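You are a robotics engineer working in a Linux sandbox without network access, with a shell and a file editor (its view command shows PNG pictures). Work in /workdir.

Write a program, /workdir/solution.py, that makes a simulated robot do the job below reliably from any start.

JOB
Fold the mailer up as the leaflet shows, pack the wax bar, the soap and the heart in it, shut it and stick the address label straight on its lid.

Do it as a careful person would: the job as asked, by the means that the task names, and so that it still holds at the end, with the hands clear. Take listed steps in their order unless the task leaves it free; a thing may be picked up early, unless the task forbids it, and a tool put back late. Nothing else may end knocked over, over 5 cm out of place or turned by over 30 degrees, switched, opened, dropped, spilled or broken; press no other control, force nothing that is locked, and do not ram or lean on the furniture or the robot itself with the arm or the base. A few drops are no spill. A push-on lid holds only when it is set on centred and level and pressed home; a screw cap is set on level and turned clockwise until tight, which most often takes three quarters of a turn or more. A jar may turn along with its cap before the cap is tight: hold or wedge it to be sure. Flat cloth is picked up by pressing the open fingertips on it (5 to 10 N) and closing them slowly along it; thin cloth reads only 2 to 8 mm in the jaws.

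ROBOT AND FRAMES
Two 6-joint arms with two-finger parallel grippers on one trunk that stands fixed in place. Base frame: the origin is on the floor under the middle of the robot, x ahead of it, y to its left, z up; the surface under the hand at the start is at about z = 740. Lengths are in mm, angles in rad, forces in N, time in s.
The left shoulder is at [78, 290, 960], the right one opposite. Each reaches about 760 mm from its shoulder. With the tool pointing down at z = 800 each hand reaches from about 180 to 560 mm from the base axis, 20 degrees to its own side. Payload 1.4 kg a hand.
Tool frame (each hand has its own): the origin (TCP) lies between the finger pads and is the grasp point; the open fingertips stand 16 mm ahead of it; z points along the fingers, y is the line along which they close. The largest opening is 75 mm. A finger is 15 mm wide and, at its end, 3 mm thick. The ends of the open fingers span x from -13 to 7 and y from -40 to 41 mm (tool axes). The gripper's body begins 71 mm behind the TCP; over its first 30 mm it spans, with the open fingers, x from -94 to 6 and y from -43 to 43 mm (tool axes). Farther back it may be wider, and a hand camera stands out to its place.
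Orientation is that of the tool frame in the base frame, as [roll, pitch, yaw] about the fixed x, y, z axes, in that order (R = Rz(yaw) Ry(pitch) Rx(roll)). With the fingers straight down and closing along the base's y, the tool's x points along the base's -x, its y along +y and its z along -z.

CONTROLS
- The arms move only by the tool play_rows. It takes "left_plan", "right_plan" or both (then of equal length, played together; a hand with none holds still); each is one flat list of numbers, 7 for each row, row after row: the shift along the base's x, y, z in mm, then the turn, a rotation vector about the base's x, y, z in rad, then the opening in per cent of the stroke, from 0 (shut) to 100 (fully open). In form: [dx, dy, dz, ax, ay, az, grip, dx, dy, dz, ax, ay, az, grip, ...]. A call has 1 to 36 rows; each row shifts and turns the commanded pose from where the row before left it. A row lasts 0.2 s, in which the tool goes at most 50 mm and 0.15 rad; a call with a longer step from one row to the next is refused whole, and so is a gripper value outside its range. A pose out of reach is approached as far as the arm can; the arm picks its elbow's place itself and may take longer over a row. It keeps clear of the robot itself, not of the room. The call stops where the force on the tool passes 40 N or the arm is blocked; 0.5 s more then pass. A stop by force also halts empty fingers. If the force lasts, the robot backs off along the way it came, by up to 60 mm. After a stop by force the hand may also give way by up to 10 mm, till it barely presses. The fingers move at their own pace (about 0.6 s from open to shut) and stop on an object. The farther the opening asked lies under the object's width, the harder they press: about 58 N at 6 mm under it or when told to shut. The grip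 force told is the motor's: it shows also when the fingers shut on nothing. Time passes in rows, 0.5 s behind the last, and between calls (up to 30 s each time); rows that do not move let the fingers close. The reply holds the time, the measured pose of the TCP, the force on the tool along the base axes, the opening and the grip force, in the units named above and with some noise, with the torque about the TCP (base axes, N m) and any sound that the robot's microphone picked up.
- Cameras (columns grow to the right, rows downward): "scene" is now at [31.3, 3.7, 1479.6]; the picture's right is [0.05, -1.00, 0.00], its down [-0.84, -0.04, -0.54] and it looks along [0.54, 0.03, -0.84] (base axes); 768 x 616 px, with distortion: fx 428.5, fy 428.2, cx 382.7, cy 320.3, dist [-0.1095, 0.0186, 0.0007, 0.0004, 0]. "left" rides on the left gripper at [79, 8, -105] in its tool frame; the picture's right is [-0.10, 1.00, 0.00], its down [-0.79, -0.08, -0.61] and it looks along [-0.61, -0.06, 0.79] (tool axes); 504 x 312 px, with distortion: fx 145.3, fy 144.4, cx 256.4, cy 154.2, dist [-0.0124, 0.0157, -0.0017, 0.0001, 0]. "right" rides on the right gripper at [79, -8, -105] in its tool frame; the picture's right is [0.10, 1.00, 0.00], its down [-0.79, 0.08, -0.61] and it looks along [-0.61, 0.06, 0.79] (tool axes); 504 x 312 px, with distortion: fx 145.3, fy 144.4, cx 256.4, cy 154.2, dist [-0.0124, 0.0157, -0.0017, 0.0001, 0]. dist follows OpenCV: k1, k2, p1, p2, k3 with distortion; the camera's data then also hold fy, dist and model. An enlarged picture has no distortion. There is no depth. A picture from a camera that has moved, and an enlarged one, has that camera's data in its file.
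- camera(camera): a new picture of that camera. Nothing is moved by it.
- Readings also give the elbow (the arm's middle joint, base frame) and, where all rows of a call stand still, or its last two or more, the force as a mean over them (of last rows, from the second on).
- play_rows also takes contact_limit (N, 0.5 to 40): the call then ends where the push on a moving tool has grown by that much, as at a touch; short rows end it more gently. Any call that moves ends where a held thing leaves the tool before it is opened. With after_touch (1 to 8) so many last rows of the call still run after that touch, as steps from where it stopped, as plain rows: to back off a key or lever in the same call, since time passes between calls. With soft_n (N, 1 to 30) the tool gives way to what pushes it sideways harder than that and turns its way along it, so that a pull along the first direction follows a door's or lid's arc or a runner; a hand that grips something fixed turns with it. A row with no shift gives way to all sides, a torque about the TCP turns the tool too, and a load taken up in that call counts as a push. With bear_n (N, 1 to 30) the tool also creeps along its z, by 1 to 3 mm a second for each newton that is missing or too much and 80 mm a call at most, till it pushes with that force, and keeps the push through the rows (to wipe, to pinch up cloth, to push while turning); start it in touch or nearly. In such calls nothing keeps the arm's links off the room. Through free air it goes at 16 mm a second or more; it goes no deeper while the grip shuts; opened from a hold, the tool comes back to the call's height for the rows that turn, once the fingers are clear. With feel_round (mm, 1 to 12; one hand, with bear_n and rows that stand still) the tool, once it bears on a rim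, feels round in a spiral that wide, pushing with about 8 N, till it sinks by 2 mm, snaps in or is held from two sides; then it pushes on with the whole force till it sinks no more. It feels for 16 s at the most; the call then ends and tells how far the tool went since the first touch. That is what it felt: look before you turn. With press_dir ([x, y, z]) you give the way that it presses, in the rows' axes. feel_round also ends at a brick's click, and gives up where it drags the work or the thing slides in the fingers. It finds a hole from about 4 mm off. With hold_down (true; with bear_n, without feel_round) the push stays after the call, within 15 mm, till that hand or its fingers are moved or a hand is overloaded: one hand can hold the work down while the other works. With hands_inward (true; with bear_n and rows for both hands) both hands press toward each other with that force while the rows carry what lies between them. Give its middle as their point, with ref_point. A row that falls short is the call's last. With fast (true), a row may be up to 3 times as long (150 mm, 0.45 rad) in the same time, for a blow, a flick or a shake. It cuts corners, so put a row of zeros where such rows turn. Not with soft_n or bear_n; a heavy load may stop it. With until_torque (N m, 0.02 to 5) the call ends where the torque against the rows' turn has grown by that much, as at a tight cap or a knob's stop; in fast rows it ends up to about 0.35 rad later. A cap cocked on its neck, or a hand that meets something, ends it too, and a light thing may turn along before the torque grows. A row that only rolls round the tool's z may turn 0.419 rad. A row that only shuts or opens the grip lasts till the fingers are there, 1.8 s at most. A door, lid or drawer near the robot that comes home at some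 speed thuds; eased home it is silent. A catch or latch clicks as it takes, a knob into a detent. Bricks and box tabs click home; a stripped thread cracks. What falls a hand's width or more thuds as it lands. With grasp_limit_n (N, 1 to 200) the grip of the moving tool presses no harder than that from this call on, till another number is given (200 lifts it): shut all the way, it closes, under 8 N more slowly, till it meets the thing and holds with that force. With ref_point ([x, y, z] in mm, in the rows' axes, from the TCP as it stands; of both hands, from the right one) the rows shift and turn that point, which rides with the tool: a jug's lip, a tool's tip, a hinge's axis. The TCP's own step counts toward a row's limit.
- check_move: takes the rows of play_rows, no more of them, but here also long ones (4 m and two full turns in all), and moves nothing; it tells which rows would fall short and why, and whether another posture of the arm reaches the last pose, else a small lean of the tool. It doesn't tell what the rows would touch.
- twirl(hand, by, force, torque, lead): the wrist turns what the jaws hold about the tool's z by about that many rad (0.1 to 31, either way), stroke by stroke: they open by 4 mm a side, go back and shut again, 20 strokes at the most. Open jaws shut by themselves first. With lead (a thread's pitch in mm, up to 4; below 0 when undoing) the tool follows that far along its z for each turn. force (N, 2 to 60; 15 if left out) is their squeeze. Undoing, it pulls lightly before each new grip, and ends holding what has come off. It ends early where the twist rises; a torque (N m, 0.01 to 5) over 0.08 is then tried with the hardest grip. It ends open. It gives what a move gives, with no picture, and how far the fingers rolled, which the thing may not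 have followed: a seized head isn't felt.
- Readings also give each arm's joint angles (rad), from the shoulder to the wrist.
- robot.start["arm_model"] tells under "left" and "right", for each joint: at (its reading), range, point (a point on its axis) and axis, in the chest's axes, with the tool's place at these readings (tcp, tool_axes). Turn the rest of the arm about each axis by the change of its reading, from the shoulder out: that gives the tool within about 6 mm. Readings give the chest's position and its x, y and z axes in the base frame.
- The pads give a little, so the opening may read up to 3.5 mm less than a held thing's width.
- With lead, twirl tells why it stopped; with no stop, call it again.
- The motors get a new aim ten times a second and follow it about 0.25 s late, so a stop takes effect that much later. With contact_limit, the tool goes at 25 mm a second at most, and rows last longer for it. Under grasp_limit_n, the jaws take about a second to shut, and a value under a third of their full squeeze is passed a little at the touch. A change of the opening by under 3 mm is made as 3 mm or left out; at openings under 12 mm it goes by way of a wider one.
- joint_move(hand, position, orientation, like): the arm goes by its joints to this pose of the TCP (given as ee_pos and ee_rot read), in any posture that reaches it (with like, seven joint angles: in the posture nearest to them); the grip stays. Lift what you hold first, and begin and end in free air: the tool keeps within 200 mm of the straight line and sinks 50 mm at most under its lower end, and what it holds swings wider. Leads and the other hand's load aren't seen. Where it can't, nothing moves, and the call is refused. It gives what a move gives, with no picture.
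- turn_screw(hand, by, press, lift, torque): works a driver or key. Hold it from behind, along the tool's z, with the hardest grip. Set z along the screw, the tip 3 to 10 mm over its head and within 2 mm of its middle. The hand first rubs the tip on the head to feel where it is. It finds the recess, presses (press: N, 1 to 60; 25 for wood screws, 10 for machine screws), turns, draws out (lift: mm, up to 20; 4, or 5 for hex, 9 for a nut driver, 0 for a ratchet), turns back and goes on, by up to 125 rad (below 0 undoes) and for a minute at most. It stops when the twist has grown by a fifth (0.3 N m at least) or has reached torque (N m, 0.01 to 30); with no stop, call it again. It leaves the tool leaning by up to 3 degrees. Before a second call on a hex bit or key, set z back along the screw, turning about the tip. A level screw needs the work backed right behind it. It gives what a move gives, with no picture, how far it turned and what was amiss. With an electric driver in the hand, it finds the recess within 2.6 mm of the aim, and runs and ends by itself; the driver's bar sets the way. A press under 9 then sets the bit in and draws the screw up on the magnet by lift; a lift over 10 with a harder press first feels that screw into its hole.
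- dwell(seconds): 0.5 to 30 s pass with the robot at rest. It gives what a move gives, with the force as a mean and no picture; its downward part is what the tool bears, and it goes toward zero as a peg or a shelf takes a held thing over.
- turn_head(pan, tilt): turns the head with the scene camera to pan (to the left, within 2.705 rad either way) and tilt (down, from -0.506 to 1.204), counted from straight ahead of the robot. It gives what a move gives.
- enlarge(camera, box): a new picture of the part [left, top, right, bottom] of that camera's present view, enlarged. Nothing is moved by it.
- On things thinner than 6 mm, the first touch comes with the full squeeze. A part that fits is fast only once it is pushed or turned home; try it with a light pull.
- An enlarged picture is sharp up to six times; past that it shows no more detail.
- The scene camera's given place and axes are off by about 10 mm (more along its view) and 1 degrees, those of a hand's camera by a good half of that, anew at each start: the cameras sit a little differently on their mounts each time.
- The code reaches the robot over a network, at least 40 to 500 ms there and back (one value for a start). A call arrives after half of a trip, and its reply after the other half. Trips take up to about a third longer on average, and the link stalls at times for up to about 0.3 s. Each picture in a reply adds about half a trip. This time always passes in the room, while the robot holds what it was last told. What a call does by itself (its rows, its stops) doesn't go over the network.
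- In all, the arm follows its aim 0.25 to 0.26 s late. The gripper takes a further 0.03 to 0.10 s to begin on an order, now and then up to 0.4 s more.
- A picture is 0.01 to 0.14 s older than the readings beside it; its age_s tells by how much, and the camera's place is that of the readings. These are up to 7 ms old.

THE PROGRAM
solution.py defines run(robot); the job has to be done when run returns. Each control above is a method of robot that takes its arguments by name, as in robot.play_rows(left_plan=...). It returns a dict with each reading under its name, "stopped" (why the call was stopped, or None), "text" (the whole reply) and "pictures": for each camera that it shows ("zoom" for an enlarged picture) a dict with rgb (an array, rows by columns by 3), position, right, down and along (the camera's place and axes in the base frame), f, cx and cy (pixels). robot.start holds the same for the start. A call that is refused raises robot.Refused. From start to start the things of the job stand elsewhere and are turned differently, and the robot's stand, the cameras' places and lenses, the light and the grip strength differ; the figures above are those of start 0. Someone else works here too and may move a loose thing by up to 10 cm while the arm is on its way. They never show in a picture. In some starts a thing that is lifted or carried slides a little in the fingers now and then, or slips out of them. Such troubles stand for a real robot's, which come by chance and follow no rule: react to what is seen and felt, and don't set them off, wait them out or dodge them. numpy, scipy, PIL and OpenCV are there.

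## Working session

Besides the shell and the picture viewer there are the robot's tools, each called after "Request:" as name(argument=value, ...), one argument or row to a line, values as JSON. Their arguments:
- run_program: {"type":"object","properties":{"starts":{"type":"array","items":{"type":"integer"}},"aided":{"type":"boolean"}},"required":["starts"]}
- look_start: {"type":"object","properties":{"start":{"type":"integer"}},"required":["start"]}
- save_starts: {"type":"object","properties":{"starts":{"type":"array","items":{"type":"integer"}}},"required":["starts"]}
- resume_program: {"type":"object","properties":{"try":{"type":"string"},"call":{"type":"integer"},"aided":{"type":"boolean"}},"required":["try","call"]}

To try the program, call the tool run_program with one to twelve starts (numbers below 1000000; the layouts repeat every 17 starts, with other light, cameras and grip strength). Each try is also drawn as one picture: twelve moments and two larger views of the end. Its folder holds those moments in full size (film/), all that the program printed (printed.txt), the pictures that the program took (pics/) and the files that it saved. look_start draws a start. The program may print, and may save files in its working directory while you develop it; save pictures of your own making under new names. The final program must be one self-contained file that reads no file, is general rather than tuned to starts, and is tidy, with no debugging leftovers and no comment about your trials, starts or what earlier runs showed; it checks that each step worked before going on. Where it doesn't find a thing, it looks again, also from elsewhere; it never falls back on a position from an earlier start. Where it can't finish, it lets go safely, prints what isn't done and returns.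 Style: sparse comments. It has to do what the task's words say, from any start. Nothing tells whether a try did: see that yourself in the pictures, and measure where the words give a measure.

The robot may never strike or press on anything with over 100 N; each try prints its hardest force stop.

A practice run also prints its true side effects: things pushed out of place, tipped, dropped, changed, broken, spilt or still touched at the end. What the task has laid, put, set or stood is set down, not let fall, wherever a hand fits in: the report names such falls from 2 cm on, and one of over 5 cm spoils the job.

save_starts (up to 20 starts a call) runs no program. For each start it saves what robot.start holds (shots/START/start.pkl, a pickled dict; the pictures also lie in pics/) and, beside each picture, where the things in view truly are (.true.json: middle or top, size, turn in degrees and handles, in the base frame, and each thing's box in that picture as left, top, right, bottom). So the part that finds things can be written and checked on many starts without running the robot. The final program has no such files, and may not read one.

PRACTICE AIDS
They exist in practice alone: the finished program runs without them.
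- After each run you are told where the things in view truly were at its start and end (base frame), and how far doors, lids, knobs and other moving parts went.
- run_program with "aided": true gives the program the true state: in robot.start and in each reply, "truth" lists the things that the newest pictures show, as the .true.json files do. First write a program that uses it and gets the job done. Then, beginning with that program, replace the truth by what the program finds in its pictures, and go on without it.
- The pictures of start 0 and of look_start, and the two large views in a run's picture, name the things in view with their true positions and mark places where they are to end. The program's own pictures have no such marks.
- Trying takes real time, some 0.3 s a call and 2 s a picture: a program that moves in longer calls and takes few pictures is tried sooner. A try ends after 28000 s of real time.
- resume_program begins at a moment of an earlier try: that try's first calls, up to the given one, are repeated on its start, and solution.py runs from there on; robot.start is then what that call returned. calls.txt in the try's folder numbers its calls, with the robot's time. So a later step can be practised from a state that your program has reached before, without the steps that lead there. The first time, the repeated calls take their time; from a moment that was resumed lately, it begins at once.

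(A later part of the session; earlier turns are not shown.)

```bash
cd /workdir && sed -n 561,1130p /tmp/t.py
```

```text
        self.crease = pose((*hinge, CARD / 2), frame(Z, np.cross(Z, (*out, 0))))
        side = np.roll(self.corners, -1, 0) - self.corners
        self.normals = side[:, ::-1] * (1, -1) / np.linalg.norm(side, axis=1, keepdims=True)
        self.offsets = (self.normals * self.corners).sum(1)
        lo, hi = self.corners.min(0), self.corners.max(0)
        grid = np.mgrid[lo[0] + 3:hi[0]:8, lo[1] + 3:hi[1]:8].reshape(2, -1).T
        dots = np.concatenate([self.corners, along_polygon(self.corners, 5, 0)[0], grid[self.beyond(grid) < 0]])
        self.dots = np.column_stack([dots, np.full(len(dots), CARD / 2)])
        self.rim, along = along_polygon(self.corners, 4.0, 1.5)
        self.rim_along = np.column_stack([along, np.zeros(len(along))])
        self.face = grid[self.beyond(grid) < -4][::3]

    def beyond(self, p):
        return (p[..., :2] @ self.normals.T - self.offsets).max(-1)


def make_panels():
    def both(half):
        return flat_outline(vec(*half))

    panels = {"floor": Panel(None, (0, 0), (1, 0), both([(98.25, -59), (98.25, 59)])),
              "front": Panel("floor", (0, -59), (0, -1), both([(94.8, -121.3), (94.8, -59)])),
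              "back": Panel("floor", (0, 59), (0, 1), both([(94.8, 59), (94.8, 122)])),
              "lid": Panel("back", (0, 122), (0, 1), both([(87.05, 122), (87.05, 236.9)])),
              "tuck": Panel("lid", (0, 236.9), (0, 1),
                            both([(82.5, 236.9), (82.2, 272), (80.2, 281), (75, 288), (68, 292), (59, 293.5)]))}
    ear = vec((94.8, 63), (146.5, 63), (149.5, 66), (149.5, 104), (124, 117.5), (94.8, 119.5))
    wing = vec((87.05, 124), (97, 126.6), (106.5, 131), (115, 138), (123, 146), (132.2, 158.6), (141, 173.8),
               (141, 211), (87.05, 230))
    for hand in HANDS:
        s = -SIDE[hand]
        for name, parent, x, y, corners in (
                ("front ear", "front", 94.8, -91, ear * (1, -1)), ("back ear", "back", 94.8, 91, ear),
                                            ("wing", "lid", 87.05, 192, wing),
                ("outer", "floor", 98.25, 0, [(98.25, -60.1), (161.3, -60.1), (161.3, 60.1), (98.25, 60.1)]),
                ("top", hand + " outer", 161.3, 0, [(161.3, -56), (168.1, -55.7), (168.1, 55.7), (161.3, 56)]),
                ("inner", hand + " top", 168.1, 0, [(168.1, -55.7), (229, -53), (229, 53), (168.1, 55.7)])):
            panels[hand + " " + name] = Panel(parent, (s * x, y), (s, 0), vec(*corners) * (s, 1))
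    return panels


PANELS = make_panels()


class Mailer:
    """Where the mailer lies and how far each crease is folded, in degrees."""

    def __init__(self, place, angles=None):
        self.place = place
        self.angle = dict.fromkeys(PANELS, 0.0) | (angles or {})

    def bent(self, angles):
        return Mailer(self.place, self.angle | angles)

    def poses(self):
        out = {None: self.place}
        for name, p in PANELS.items():
            out[name] = out[p.parent] @ p.crease @ pose((0, 0, 0), turn(Y, -self.angle[name])) @ inv(p.crease)
        return out

    def crease(self, name):
        return self.poses()[PANELS[name].parent] @ PANELS[name].crease

    def dots(self, names=PANELS):
        poses = self.poses()
        return np.concatenate([apply(poses[n], PANELS[n].dots) for n in names])


def hull(points):
    """Planes that bound the points: the hull's faces, and more that cut its sharp corners."""
    ways = vec(*[unit(d) for d in np.mgrid[-1:2, -1:2, -1:2].reshape(3, -1).T if d.any()])
    planes = np.concatenate([spatial.ConvexHull(points).equations, np.column_stack([ways, -(points @ ways.T).max(0)])])
    return np.unique(planes.round(4), axis=0)


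def brick(xs, ys, zs):
    return vec(*[(x, y, z) for x in xs for y in ys for z in zs])


FINGER_CUTS = [brick((6, x), (0, y), (z,))
               for x, y, z in ((-5, 2, 0), (-31, 5.5, -25), (-64, 15, -50), (-94, 24, -60), (-94, 24, -72))]
FINGER = [np.concatenate(pair) for pair in zip(FINGER_CUTS, FINGER_CUTS[1:])]
BODY = [brick((-94, 6), (-45, 45), (-72, -97)), brick((61, 97), (-26, 26), (-102, -140)),
        brick((0, 70), (-14, 14), (-105, -135))]
FINGER_HULLS, BODY_HULLS = [hull(p) for p in FINGER], [hull(p) for p in BODY]


def to_segment(points, a, b):
    s = np.clip((points - a) @ (b - a) / ((b - a) @ (b - a)), 0, 1)
    return np.linalg.norm(points - a - s[:, None] * (b - a), axis=1)


class Shape:
    """The room that one arm takes up with its fingertips at t."""

    def __init__(self, arm, t, gap=0.0):
        q, self.room = arm.joints(t)
        self.t, self.gap = t, gap
        tool, p, axes = chain(arm.hand, q)
        p = apply(t @ inv(tool @ TIP), [*p[:5], p[4] + 68 * SIDE[arm.hand] * axes[4]])
        self.links = [(apply(t, (-44, 0, -110)), p[4], 33), (p[5], p[4], 35), (p[4], p[3], 43), (p[3], p[2], 45),
                      (p[2], p[1], 50)]

    def distance(self, points):
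        """How far each point is from the arm."""
        v = apply(inv(self.t), points)
        d = [(v @ h[:, :3].T + h[:, 3]).max(1) for h in BODY_HULLS]
        v[:, 1] = np.abs(v[:, 1]) - self.gap / 2
        d += [(v @ h[:, :3].T + h[:, 3]).max(1) for h in FINGER_HULLS]
        return np.min(d + [to_segment(points, a, b) - r for a, b, r in self.links], 0)

    def parts(self):
        fingers = [(p + (0, self.gap / 2, 0)) * (1, s, 1) for p in FINGER for s in (1, -1)]
        return [(apply(self.t, p), 0) for p in fingers + BODY] + [(vec(a, b), r) for a, b, r in self.links]

    def balls(self):
        finger = np.concatenate(FINGER_CUTS) + (0, self.gap / 2, 0)
        corners = apply(self.t, np.concatenate([finger, finger * (1, -1, 1),
                                                brick((-94, -44, 6), (-45, 0, 45), (-72, -97)), BODY[1]]))
        balls = [(*(a + (b - a) * s), r) for a, b, r in self.links for s in np.linspace(0, 1, 5)]
        return np.concatenate([np.column_stack([corners, np.zeros(len(corners))]), balls])

    def apart(self, other):
        return min((a.distance(b[:, :3]) - b[:, 3]).min() for a, b in ((self, other.balls()), (other, self.balls())))

    def off_table(self):
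        b = np.delete(self.balls(), np.r_[0:8, 20:28], 0)
        return (b[:, 2] - b[:, 3]).min() - TABLE

    def off_trunk(self):
        b = self.balls()[:-7]
        return (np.linalg.norm(np.maximum(np.abs(b[:, :3] - (0, 0, 800)) - (165, 500, 50), 0), axis=1) - b[:, 3]).min()


def hand_pose(p, lean_x, lean_y, spin):
    """Fingertips at p, the camera toward the bearing spin, and the wrist then leaned toward x and y, in degrees."""
    return pose(p, rot(vec(-lean_y, lean_x, 0) * DEG) @ turn(Z, spin + 180) @ DOWN)


# ---- Finding the folded mailer ----

SIDES = max(len(p.corners) for p in PANELS.values())
NORMALS = vec(*[np.resize(p.normals, (SIDES, 2)) for p in PANELS.values()])
OFFSETS = vec(*[np.resize(p.offsets, SIDES) for p in PANELS.values()])


def family(name):
    return [name] + [n for child, p in PANELS.items() if p.parent == name for n in family(child)]


def face_seen(poses, eye, rays):
    """For each ray, the number of the panel whose coloured face it meets first; -1 for a cut edge or none."""
    back = vec(*[inv(poses[n]) for n in PANELS])
    o, d = back[:, :3, :3] @ eye + back[:, :3, 3], rays @ back[:, :3, :3].transpose(0, 2, 1)
    depths = []
    for z in (CARD * (o[:, 2] > CARD / 2), CARD * (o[:, 2] <= CARD / 2)):
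        s = (z - o[:, 2])[:, None] / (d[..., 2] + 1e-12)
        p = o[:, None, :2] + s[..., None] * d[..., :2]
        inside = ((p @ NORMALS.transpose(0, 2, 1)) < OFFSETS[:, None] + 0.01).all(-1) & (s > 0)
        depths.append(np.where(inside, s, np.inf))
    depths = np.concatenate(depths + [np.full((1, len(rays)), 1e9)])
    first = depths.argmin(0)
    return np.where(first < len(PANELS), first, -1)


class Edges:
    """The places in a view where the mailer's colour should end at the given panels' rims, as the model has it."""

    def __init__(self, view, mailer, names, hidden):
        poses, eye, order = mailer.poses(), view.pose[:3, 3], list(PANELS)
        local, owner, uv, normal, faces = [], [], [], [], []
        for n in names:
            p, t = PANELS[n], poses[n]
            for z in (0, CARD):
                rim = np.column_stack([p.rim, np.full(len(p.rim), z)])
                a, b = view.project(apply(t, [rim, rim + p.rim_along]))
                local.append(rim)
                uv.append(a)
                normal.append((b - a)[:, ::-1] * (1, -1))
                owner += [order.index(n)] * len(rim)
            faces.append(apply(t, np.column_stack([p.face, np.full(len(p.face), CARD / 2)])))
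        local, owner, uv, normal = np.concatenate(local), np.array(owner), np.concatenate(uv), np.concatenate(normal)
        normal /= np.linalg.norm(normal, axis=1, keepdims=True) + 1e-9
        faces = view.project(np.concatenate(faces))
        probes = np.concatenate([uv + k * normal for k in (-2, -0.4, 0.4, 2)] + [faces])
        teal = face_seen(poses, eye, view.rays(probes)) >= 0
        free = view.inside(probes, 4) & (view.sample(hidden, probes) < 0.5)
        n = 4 * len(uv)
        a, b, c, d = teal[:n].reshape(4, -1)
        ok = (a == b) & (b != c) & (c == d) & free[:n].reshape(4, -1).all(0)
        normal[c] *= -1
        self.view, self.local, self.owner, self.uv, self.normal = view, local[ok], owner[ok], uv[ok], normal[ok]
        self.faces = faces[teal[n:] & free[n:]]

    def tealness(self, uv):
        return np.clip((self.view.sample(self.view.hue, uv) - 0.03) / 0.09, 0, 1) if len(uv) else np.zeros(0)

    def evidence(self):
        return np.max([self.tealness(self.uv + (k - 2) * self.normal)
                       * (1 - self.tealness(self.uv + (k + 2) * self.normal))
                       for k in (-2, 0, 2)], 0)

    def score(self):
        return (self.evidence() - 0.35).sum() - (1 - self.tealness(self.faces)).sum()

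    def snap(self, reach):
        """Moves each place to the nearest end of the colour; tells which were found."""
        if not len(self.uv):
            return np.zeros(0, bool)
        s = np.arange(-reach - 3, reach + 3.01, 0.5)
        line = self.uv[:, None] + s[None, :, None] * self.normal[:, None]
        tint, teal = ndimage.gaussian_filter1d(self.view.sample(self.view.tint, line), 1.2, axis=1), self.tealness(line)
        drop = (tint[:, 5:-7] - tint[:, 7:-5]) * teal[:, 2:-10] * (1 - teal[:, 10:-2])
        k = (drop * (1 - 0.5 * np.abs(s[6:-6]) / reach)).argmax(1)
        i = np.arange(len(k))
        self.uv = self.uv + s[k + 6, None] * self.normal
        return (teal[i, k + 2] > 0.6) & (teal[i, k + 10] < 0.5) & (drop[i, k] > 2)

    def points(self, poses):
        t = vec(*[poses[n] for n in PANELS])[self.owner]
        return (t[:, :3, :3] @ self.local[..., None])[..., 0] + t[:, :3, 3]

    def miss(self, poses):
        return ((self.view.project(self.points(poses)) - self.uv) * self.normal).sum(1)


def arm_mask(view, shapes):
    mask = np.zeros((view.h, view.w), np.uint8)
    for shape in shapes:
        for part, radius in shape.parts():
            depth = apply(inv(view.pose), part)[:, 2].min()
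            if depth > 20 + 2 * radius:
                outline = cv2.convexHull(np.int32(np.clip(view.project(part), -20000, 20000)))
                cv2.fillConvexPoly(mask, outline, 1)
                cv2.polylines(mask, [outline], True, 1, int(min(2 * (radius + 3) * view.f[0] / depth, 900)) + 1)
    return mask.astype(np.float32)


def scan_crease(view, hidden, mailer, names, angles, unsure):
    """The best fitting angle, the same for each of the named creases."""
    parts = [n for n in family(names[0]) if not any(n in family(u) for u in unsure if u in family(names[0]))]

    def score(a):
        return Edges(view, mailer.bent(dict.fromkeys(names, a)), parts, hidden).score()

    lever = np.linalg.norm(apply(inv(mailer.crease(names[0])), mailer.dots(parts))[:, ::2], axis=1).max()
    best = max(np.arange(angles[0], angles[1] + 1, min(2, 180 / lever)), key=score)
    return mailer.bent(dict.fromkeys(names, float(best)))


def search_mailer(view, hidden, mailer):
    """Where the mailer's outline fits best, far round its last place."""
    teal = cv2.blur(np.clip((view.hue - 0.03) / 0.09, 0, 1), (5, 5))
    shifts = np.mgrid[-112:113:7, -112:113:7, :1].reshape(3, -1).T
    best = (-1, mailer)
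    for yaw in range(-30, 31, 5):
        turned = Mailer(mailer.place @ level(0, 0, yaw, 0), mailer.angle)
        e = Edges(view, turned, PANELS, 0 * hidden)
        uv, normal = view.project(e.points(turned.poses())[::3] + shifts[:, None]), 8 * e.normal[::3]
        score = (view.sample(teal, uv - normal) - view.sample(teal, uv + normal)).sum(1)
        if score.max() > best[0]:
            best = score.max(), Mailer(shifted(turned.place, shifts[score.argmax()]), mailer.angle)
    return best[1]


def fit_mailer(view, hidden, mailer, free, reaches=(8, 5, 3, 2)):
    """Fits the mailer's place and the named creases to the view; gives it with the share of its edges that fit."""
    x = np.zeros(3 + len(free))

    def model(x):
        angles = {n: mailer.angle[n] + a for n, a in zip(free, x[3:])}
        return Mailer(mailer.place @ level(*x[:3], 0), mailer.angle | angles)

    for reach in reaches:
        edges = Edges(view, model(x), PANELS, hidden)
        found = edges.snap(reach)

        def error(x):
            return edges.miss(model(x).poses()) * found

        r = error(x)
        jac = np.column_stack([(error(x + 0.05 * d) - r) / 0.05 for d in np.eye(len(x))])
        prior, dx = np.diag([0.02] * 3 + [0.05] * len(free)), 0 * x
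        for _ in range(8):
            w = 1 / (1 + ((r + jac @ dx) / (0.3 * reach)) ** 2)
            dx = -np.linalg.solve(jac.T @ (jac * w[:, None]) + prior, jac.T @ (r * w) + prior @ x)
        x = x + dx
    return model(x), (found & (np.abs(r + jac @ dx) < 1.5)).sum() / max(len(found), 50)


# ---- Calibration ----

def fingertip_ray(view):
    """Direction to the end of the shut fingers, a dark blunt cone in an enlarged picture of their own camera."""
    y, x = np.mgrid[-70:71, -50:51] * 870 / view.f[0]
    depth = np.minimum(y, (9.5 + 0.39 * y - np.abs(x)) / 1.07)
    edge = -depth * np.exp(-depth ** 2 / 18) * (y < 60)
    edge = (edge - np.abs(edge) * edge.sum() / np.abs(edge).sum()) * 2 / np.abs(edge).sum()
    contrast = cv2.filter2D(np.log(view.rgb.max(2) + 10.0), -1, edge)
    v, u = np.unravel_index(contrast.argmax(), contrast.shape)
    return (vec(u, v) - view.c) / view.f if contrast.max() > 0.7 else None


SURVEY = ((-20, 40, 190, 0, 25, 0), (-90, 110, 130, 40, 0, 30), (-110, 40, 120, 10, 10, -70),
          (40, 110, 120, 30, 15, -110), (90, 0, 120, -20, 35, -40), (-20, -90, 120, 15, 20, 10),
          (-100, -30, 110, 0, 0, 50), (0, 90, 110, 25, 30, 60), (10, 20, 100, 0, 25, -10))


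def survey_poses(hand, middle):
    s = SIDE[hand]
    for dx, dy, z, lean_x, lean_y, spin in SURVEY:
        yield pose(middle + vec(dx, dy * s, z), turn(X, -lean_x * s) @ turn(Y, -lean_y) @ turn(Z, spin * s) @ DOWN)


def calibrate_arm(rig, hand, blank):
    """Fits the arm's true kinematics to what its camera sees of the flat blank. Tells whether they fit."""
    arm, errors = rig.arm[hand], None
    arm.shots = []
    middle = apply(blank, (0, 50, 0))
    middle[:2] = np.clip(middle[:2], (390, -60), (470, 60))
    for t in survey_poses(hand, middle):
        if arm.joints(t)[1] < 0.03:
            continue
        rig.travel({hand: Way(t, 0)})
        view, q = rig.hand_view(hand), rig.joints(hand)
        if not arm.shots:
            view.pose = blank @ inv(find_flat_blank(view)) @ view.pose
        fitting, miss = locate_camera(view, blank, (25, 18, 12, 8, 5, 3, 2)[2 * (len(arm.shots) > 2):])
        if fitting < 70 or miss > 0.22:
            continue
        arm.shots.append((q, arm.load(q), view.pose))
        if arm.tip_ray is None:
            arm.tip_ray = fingertip_ray(rig.hand_view(hand, [216, 120, 300, 172]))
        errors = arm.fit()
        rig.way[hand] = Way(arm.tip(rig.aim[hand]), 0)
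    rig.travel({hand: [shifted(rig.way[hand].t, (0, 0, 80)), PARK[hand]]})
    return len(arm.shots) > 3 and np.median(errors) < 5


# ---- Sliding the flat blank ----

def finger_pose(hand, p):
    """A hand that points down at p, leaning toward its own shoulder as far as its reach asks for."""
    out = vec(p[0] - 60, p[1] - 300 * SIDE[hand], 0)
    lean = np.clip((np.linalg.norm(out) - 380) / 4.5, 0, 40) * DEG
    z = unit(unit(out) * math.tan(lean) - Z - SIDE[hand] * 0.2 * Y)
    return pose(p, frame(z, unit(Y + 0.3 * SIDE[hand] * X)))


def find_table_edge(view):
    """How far ahead the table begins, where the work is done."""
    xs, ys = np.meshgrid(np.arange(100, 640, 2.0), np.arange(-400, 501, 10.0))
    uv = view.project(np.stack([xs, ys, 0 * xs + TABLE], -1))
    rgb, wood = view.sample(view.rgb, uv), view.sample(view.wood, uv) > 0.5
    r, g, _ = np.median(rgb[wood & (xs > 340)], 0)
    top = wood & (rgb[..., 1] > 0.68 * g) & (rgb[..., 1] > (g / r - 0.07) * rgb[..., 0])
    step = ndimage.correlate1d(top.astype(float), np.repeat([-1.0, 1.0], 10), axis=1)

    def fit(line):
        columns = np.round((line[0] + line[1] * ys[:, 0] - 100) / 2).astype(int)
        return step[np.arange(len(ys)), columns.clip(0)].sum()

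    x, slope = max(((x, k) for x in range(130, 380, 3) for k in np.arange(-0.2, 0.21, 0.02)), key=fit)
    return x + 120 * abs(slope)


MIDDLE = pose((0, 48, 0))
FOLLOW = 0.7


def between(a, b, s):
    """Part of the way from place a to place b, turning about the blank's middle."""
    return blend(a @ MIDDLE, b @ MIDDLE, s) @ inv(MIDDLE)


def off_card(points):
    return np.min([p.beyond(points) for p in PANELS.values()], 0)


def choose_fingers(rig, mailer, goal, edge):
    """Two points on the flat blank by which the hands can take it to the goal, though they slip on it."""
    grid = np.mgrid[-210:211:15, -105:286:15].reshape(2, -1).T
    grid = np.column_stack([grid, np.full(len(grid), CARD)])
    shares = np.linspace(0, 1, 5)
    tracks = np.stack([apply(between(mailer.place, goal, s / FOLLOW), grid) for s in shares], 1)
    slips = np.stack([apply(inv(between(mailer.place, goal, s)), tracks[:, k]) for k, s in enumerate(shares)], 1)
    on_card = np.max([off_card(slips + d) for d in 10 * vec(X, Y, -X, -Y)], (0, 2)) < 2
    usable = {}
    for h in HANDS:
        reach = np.linalg.norm(tracks[..., :2] - (60, 300 * SIDE[h]), axis=-1)
        ok = (tracks[..., 0] > max(edge + 25, 270)) & (reach > 250) & (reach < 560) & (tracks[..., 1] > -215)
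        usable[h] = np.flatnonzero(ok.all(1) & on_card), np.maximum(reach.max(1) - 430, 0)
    (i, far_i), (j, far_j) = usable[L], usable[R]
    across = (tracks[i][:, None, :, 1] - tracks[j][:, :, 1]).min(-1)
    span = np.linalg.norm(grid[i][:, None] - grid[j], axis=-1)
    off = np.linalg.norm((grid[i][:, None] + grid[j]) / 2 - (0, 48, CARD), axis=-1)
    cost = np.abs(span - 320) + 0.5 * off + 0.7 * (far_i[i][:, None] + far_j[j]) + np.maximum(160 - across, 0)
    cost[(across < 100) | (span < 220)] = np.inf
    for k in np.argsort(cost, None)[:12]:
        a, b = np.unravel_index(k, cost.shape)
        if np.isfinite(cost[a, b]):
            shapes = [[Shape(rig.arm[h], finger_pose(h, p)) for p in tracks[n]] for h, n in ((L, i[a]), (R, j[b]))]
            if all(min(l.room, r.room) > 0.08 and l.apart(r) > 20 and min(l.off_trunk(), r.off_trunk()) > 10
                   for l, r in zip(*shapes)):
                return {L: grid[i[a]], R: grid[j[b]]}
    return None


def stroke(rig, mailer, goal, points):
    """Presses on two points of the blank and slides it toward the goal."""
    def ways(s, up=0.0, down=0.0, drag=0.0):
        out = {}
        for h, p in points.items():
            here, ahead = (apply(between(mailer.place, goal, k / FOLLOW), p) for k in (s, s + 0.01))
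            out[h] = Way(finger_pose(h, here + up * Z), 0, -down * Z + drag * unit(ahead - here + 1e-6))
        return out

    def paths(steps):
        return {h: [w[h] for w in steps] for h in HANDS}

    rig.travel(paths([ways(0, 90), ways(0, 30)]))
    rig.move(paths([ways(0, 8), ways(0), ways(0, down=4)] + [ways(s, 0, 4, 2) for s in np.linspace(0, 1, 7)]), 16)
    for h in HANDS:
        rig.way[h] = Way(rig.at(h), rig.way[h].gap, rig.force(h))
    rig.move({h: [shifted(rig.at(h), up * Z) for up in (0, 10, 90)] for h in HANDS})


def slide_flat(rig, mailer, goal, edge):
    """Slides the flat blank clear of the things round it, turns it there and brings it to the goal."""
    middle = vec(edge + 205, 20, TABLE)
    for _ in range(16):
        turning = abs(wrap(yaw_of(goal) - yaw_of(mailer.place)))
        if turning < 4 and np.linalg.norm(goal[:3, 3] - mailer.place[:3, 3]) < 12:
            return mailer
        aim = goal
        if turning > 25:
            centred = np.linalg.norm((mailer.place @ MIDDLE)[:3, 3] - middle) < 35
            aim = pose(middle, (goal if centred else mailer.place)[:3, :3]) @ inv(MIDDLE)
        for share in 0.8 ** np.arange(10):
            there = between(mailer.place, aim, share)
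            points = choose_fingers(rig, mailer, there, edge)
            if points:
                break
        else:
            raise Failed("the blank lies where the hands can't slide it")
        stroke(rig, mailer, there, points)
        mailer = see_flat(rig)
    raise Failed("the blank doesn't follow the hands")


def shapes_now(rig):
    return [Shape(rig.arm[h], rig.at(h), rig.width(h)) for h in HANDS]


def see_flat(rig):
    place = find_flat_blank(rig.scene_view())
    view = rig.close_up(apply(place, (0, 50, 0)), 330)
    return fit_mailer(view, arm_mask(view, shapes_now(rig)), Mailer(place), [], (20, 12, 6, 3, 2))[0]


# ---- Working on the mailer ----

def backed(t, back, up=0.0):
    return shifted(t @ pose((0, 0, -back)), up * Z)


def about(crease, angle):
    return crease @ pose((0, 0, 0), turn(Y, -angle)) @ inv(crease)


def lies_at(mailer, place, within):
    off, turned = np.linalg.norm(mailer.place[:3, 3] - place[:3, 3]), wrap(yaw_of(mailer.place) - yaw_of(place))
    return off < within and abs(turned) < within / 2


def curve(x, table):
    values = np.array(list(table.values()), float)
    return np.apply_along_axis(lambda column: np.interp(x, list(table), column), 0, values)


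def postures(path):
    for a, b in zip(path, path[1:]):
        yield from (a + (b - a) * s for s in np.linspace(1, 0, int(np.abs(b - a).max() * 10) + 2)[:-1])


class Bench:
    """The mailer as last seen, and the hands' ways in its coordinates. With side -1, left and right are swapped."""

    def __init__(self, rig, mailer, edge, left_edge):
        self.rig, self.mailer, self.edge, self.left_edge = rig, mailer, edge, left_edge
        self.tries = self.misses = 0
        self.turn_to(R)

    def turn_to(self, hand):
        self.worker, self.holder, self.side = hand, OTHER[hand], -SIDE[hand]

    def way(self, p, lean, force=(0, 0, 0), gap=0.0, off=(0, 0, 0)):
        s, place = self.side, self.mailer.place
        t = hand_pose(vec(s, 1, 1) * p, s * lean[0], lean[1], 90 + s * (lean[2] - 90))
        return Way(place @ t @ pose(-vec(1, s, 1) * off), gap, place[:3, :3] @ (vec(s, 1, 1) * force))

    def name(self, part):
        return part if part in PANELS else self.worker + " " + part

    def on(self, part, p, angles):
        """The point p of the flat blank, and the part's inward normal, with the creases at these angles."""
        flip = vec(self.side, 1, 1)
        bent = self.mailer.angle | {self.name(n): a for n, a in angles.items()}
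        t = Mailer(np.eye(4), bent).poses()[self.name(part)]
        return flip * apply(t, flip * p), flip * t[:3, 2]

    def push(self, part, angles, p, lean, force=0.0, **more):
        """The fingertips at the point p of a part as it stands at these angles, pushing it on."""
        point, normal = self.on(part, p, angles)
        return self.way(point, lean, force * normal, **more)

    def fold(self, hand, ways, hold=4.0):
        """Pushes along the ways, harder where the fingertips are pushed aside, and holds the last."""
        rig, extra = self.rig, np.zeros(3)
        for way in ways:
            rig.move({hand: Way(way.t, way.gap, way.force + extra)}, 6)
            miss, axis = way.t[:3, 3] - rig.tip(hand), way.t[:3, 2]
            extra = 0.75 * extra + 0.06 * (miss - axis * (miss @ axis))
            extra *= min(1.0, 2.5 / np.linalg.norm(extra))
        if hold:
            rig.ask("dwell", seconds=hold)

    def standing(self):
        """Points on what stands up of the mailer."""
        dots = self.mailer.dots()[::2]
        return np.concatenate([dots[dots[:, 2] > TABLE + 8], [self.mailer.place[:3, 3]]])

    def bring(self, hand, way, load=0):
        """Takes the hand, with a load of that radius, to the way, round the mailer, the other arm and the props."""
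        rig, arm = self.rig, self.rig.arm[hand]
        other = Shape(rig.arm[OTHER[hand]], rig.at(OTHER[hand]), rig.width(OTHER[hand]))
        dots, gap = self.standing(), max(way.gap, rig.way[hand].gap, rig.width(hand))

        def room(q):
            shape = Shape(arm, arm.tip(q), gap)
            balls = shape.balls()
            low = balls[:, 2] - balls[:, 3] - TABLE
            feeder = np.maximum(balls[:, 1] - balls[:, 3] + 260, low - 80)
            leaflet = self.edge + 500 - balls[:, 0] - balls[:, 3]
            near = min(shape.distance(dots).min(), np.linalg.norm(dots - shape.t[:3, 3], axis=1).min() - load)
            return vec(near, shape.apart(other) - 10, shape.off_trunk(), low.min() - 15,
                       min(feeder.min(), leaflet.min()))

        start, end = arm.nearest(rig.way[hand].t), arm.nearest(way.t)
        near = [np.minimum(room(q), 22) - 2 for q in (start, end)]
        dice, best = np.random.RandomState(0), (-1e9, None)
        for i in range(80):
            bend = dice.randn(2, 6) * 0.35 + dice.randn(6) * 0.5 + (0, -0.9, -0.6, 0.9, 0, 0)
            vias = start + (end - start) * np.sort(dice.rand(2, 1), 0) + bend * min(i * 0.03, 0.6)
            vias = np.clip(vias, Q_MIN + (0.1, 0.1, 0.5, 0.1, 0.3, 0.1), Q_MAX - (0.1, 0.1, 0.1, 0.15, 0.3, 0.1))
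            path, worst = [start, *vias, end] if i else [start, end], 0.0
            for q in postures(path):
                wanted = np.minimum(np.minimum(*[n + 25 * np.abs(q - e).max() for n, e in zip(near, (start, end))]), 20)
                worst = min(worst, (room(q) - wanted).min())
                if worst <= best[0]:
                    break
            best = max(best, (worst, path), key=lambda b: b[0])
            if worst == 0:
                break
        return rig.travel({hand: [Way(arm.tip(q), way.gap) for q in best[1][1:-1]] + [way]}, holding=load > 0)

    def go(self, hand, way):
        self.bring(hand, way)
        there = np.linalg.norm(self.rig.tip(hand) - way.t[:3, 3]) < 25
        expect(there and not self.rig.reply["stopped"], "an arm was held up on its way")
```

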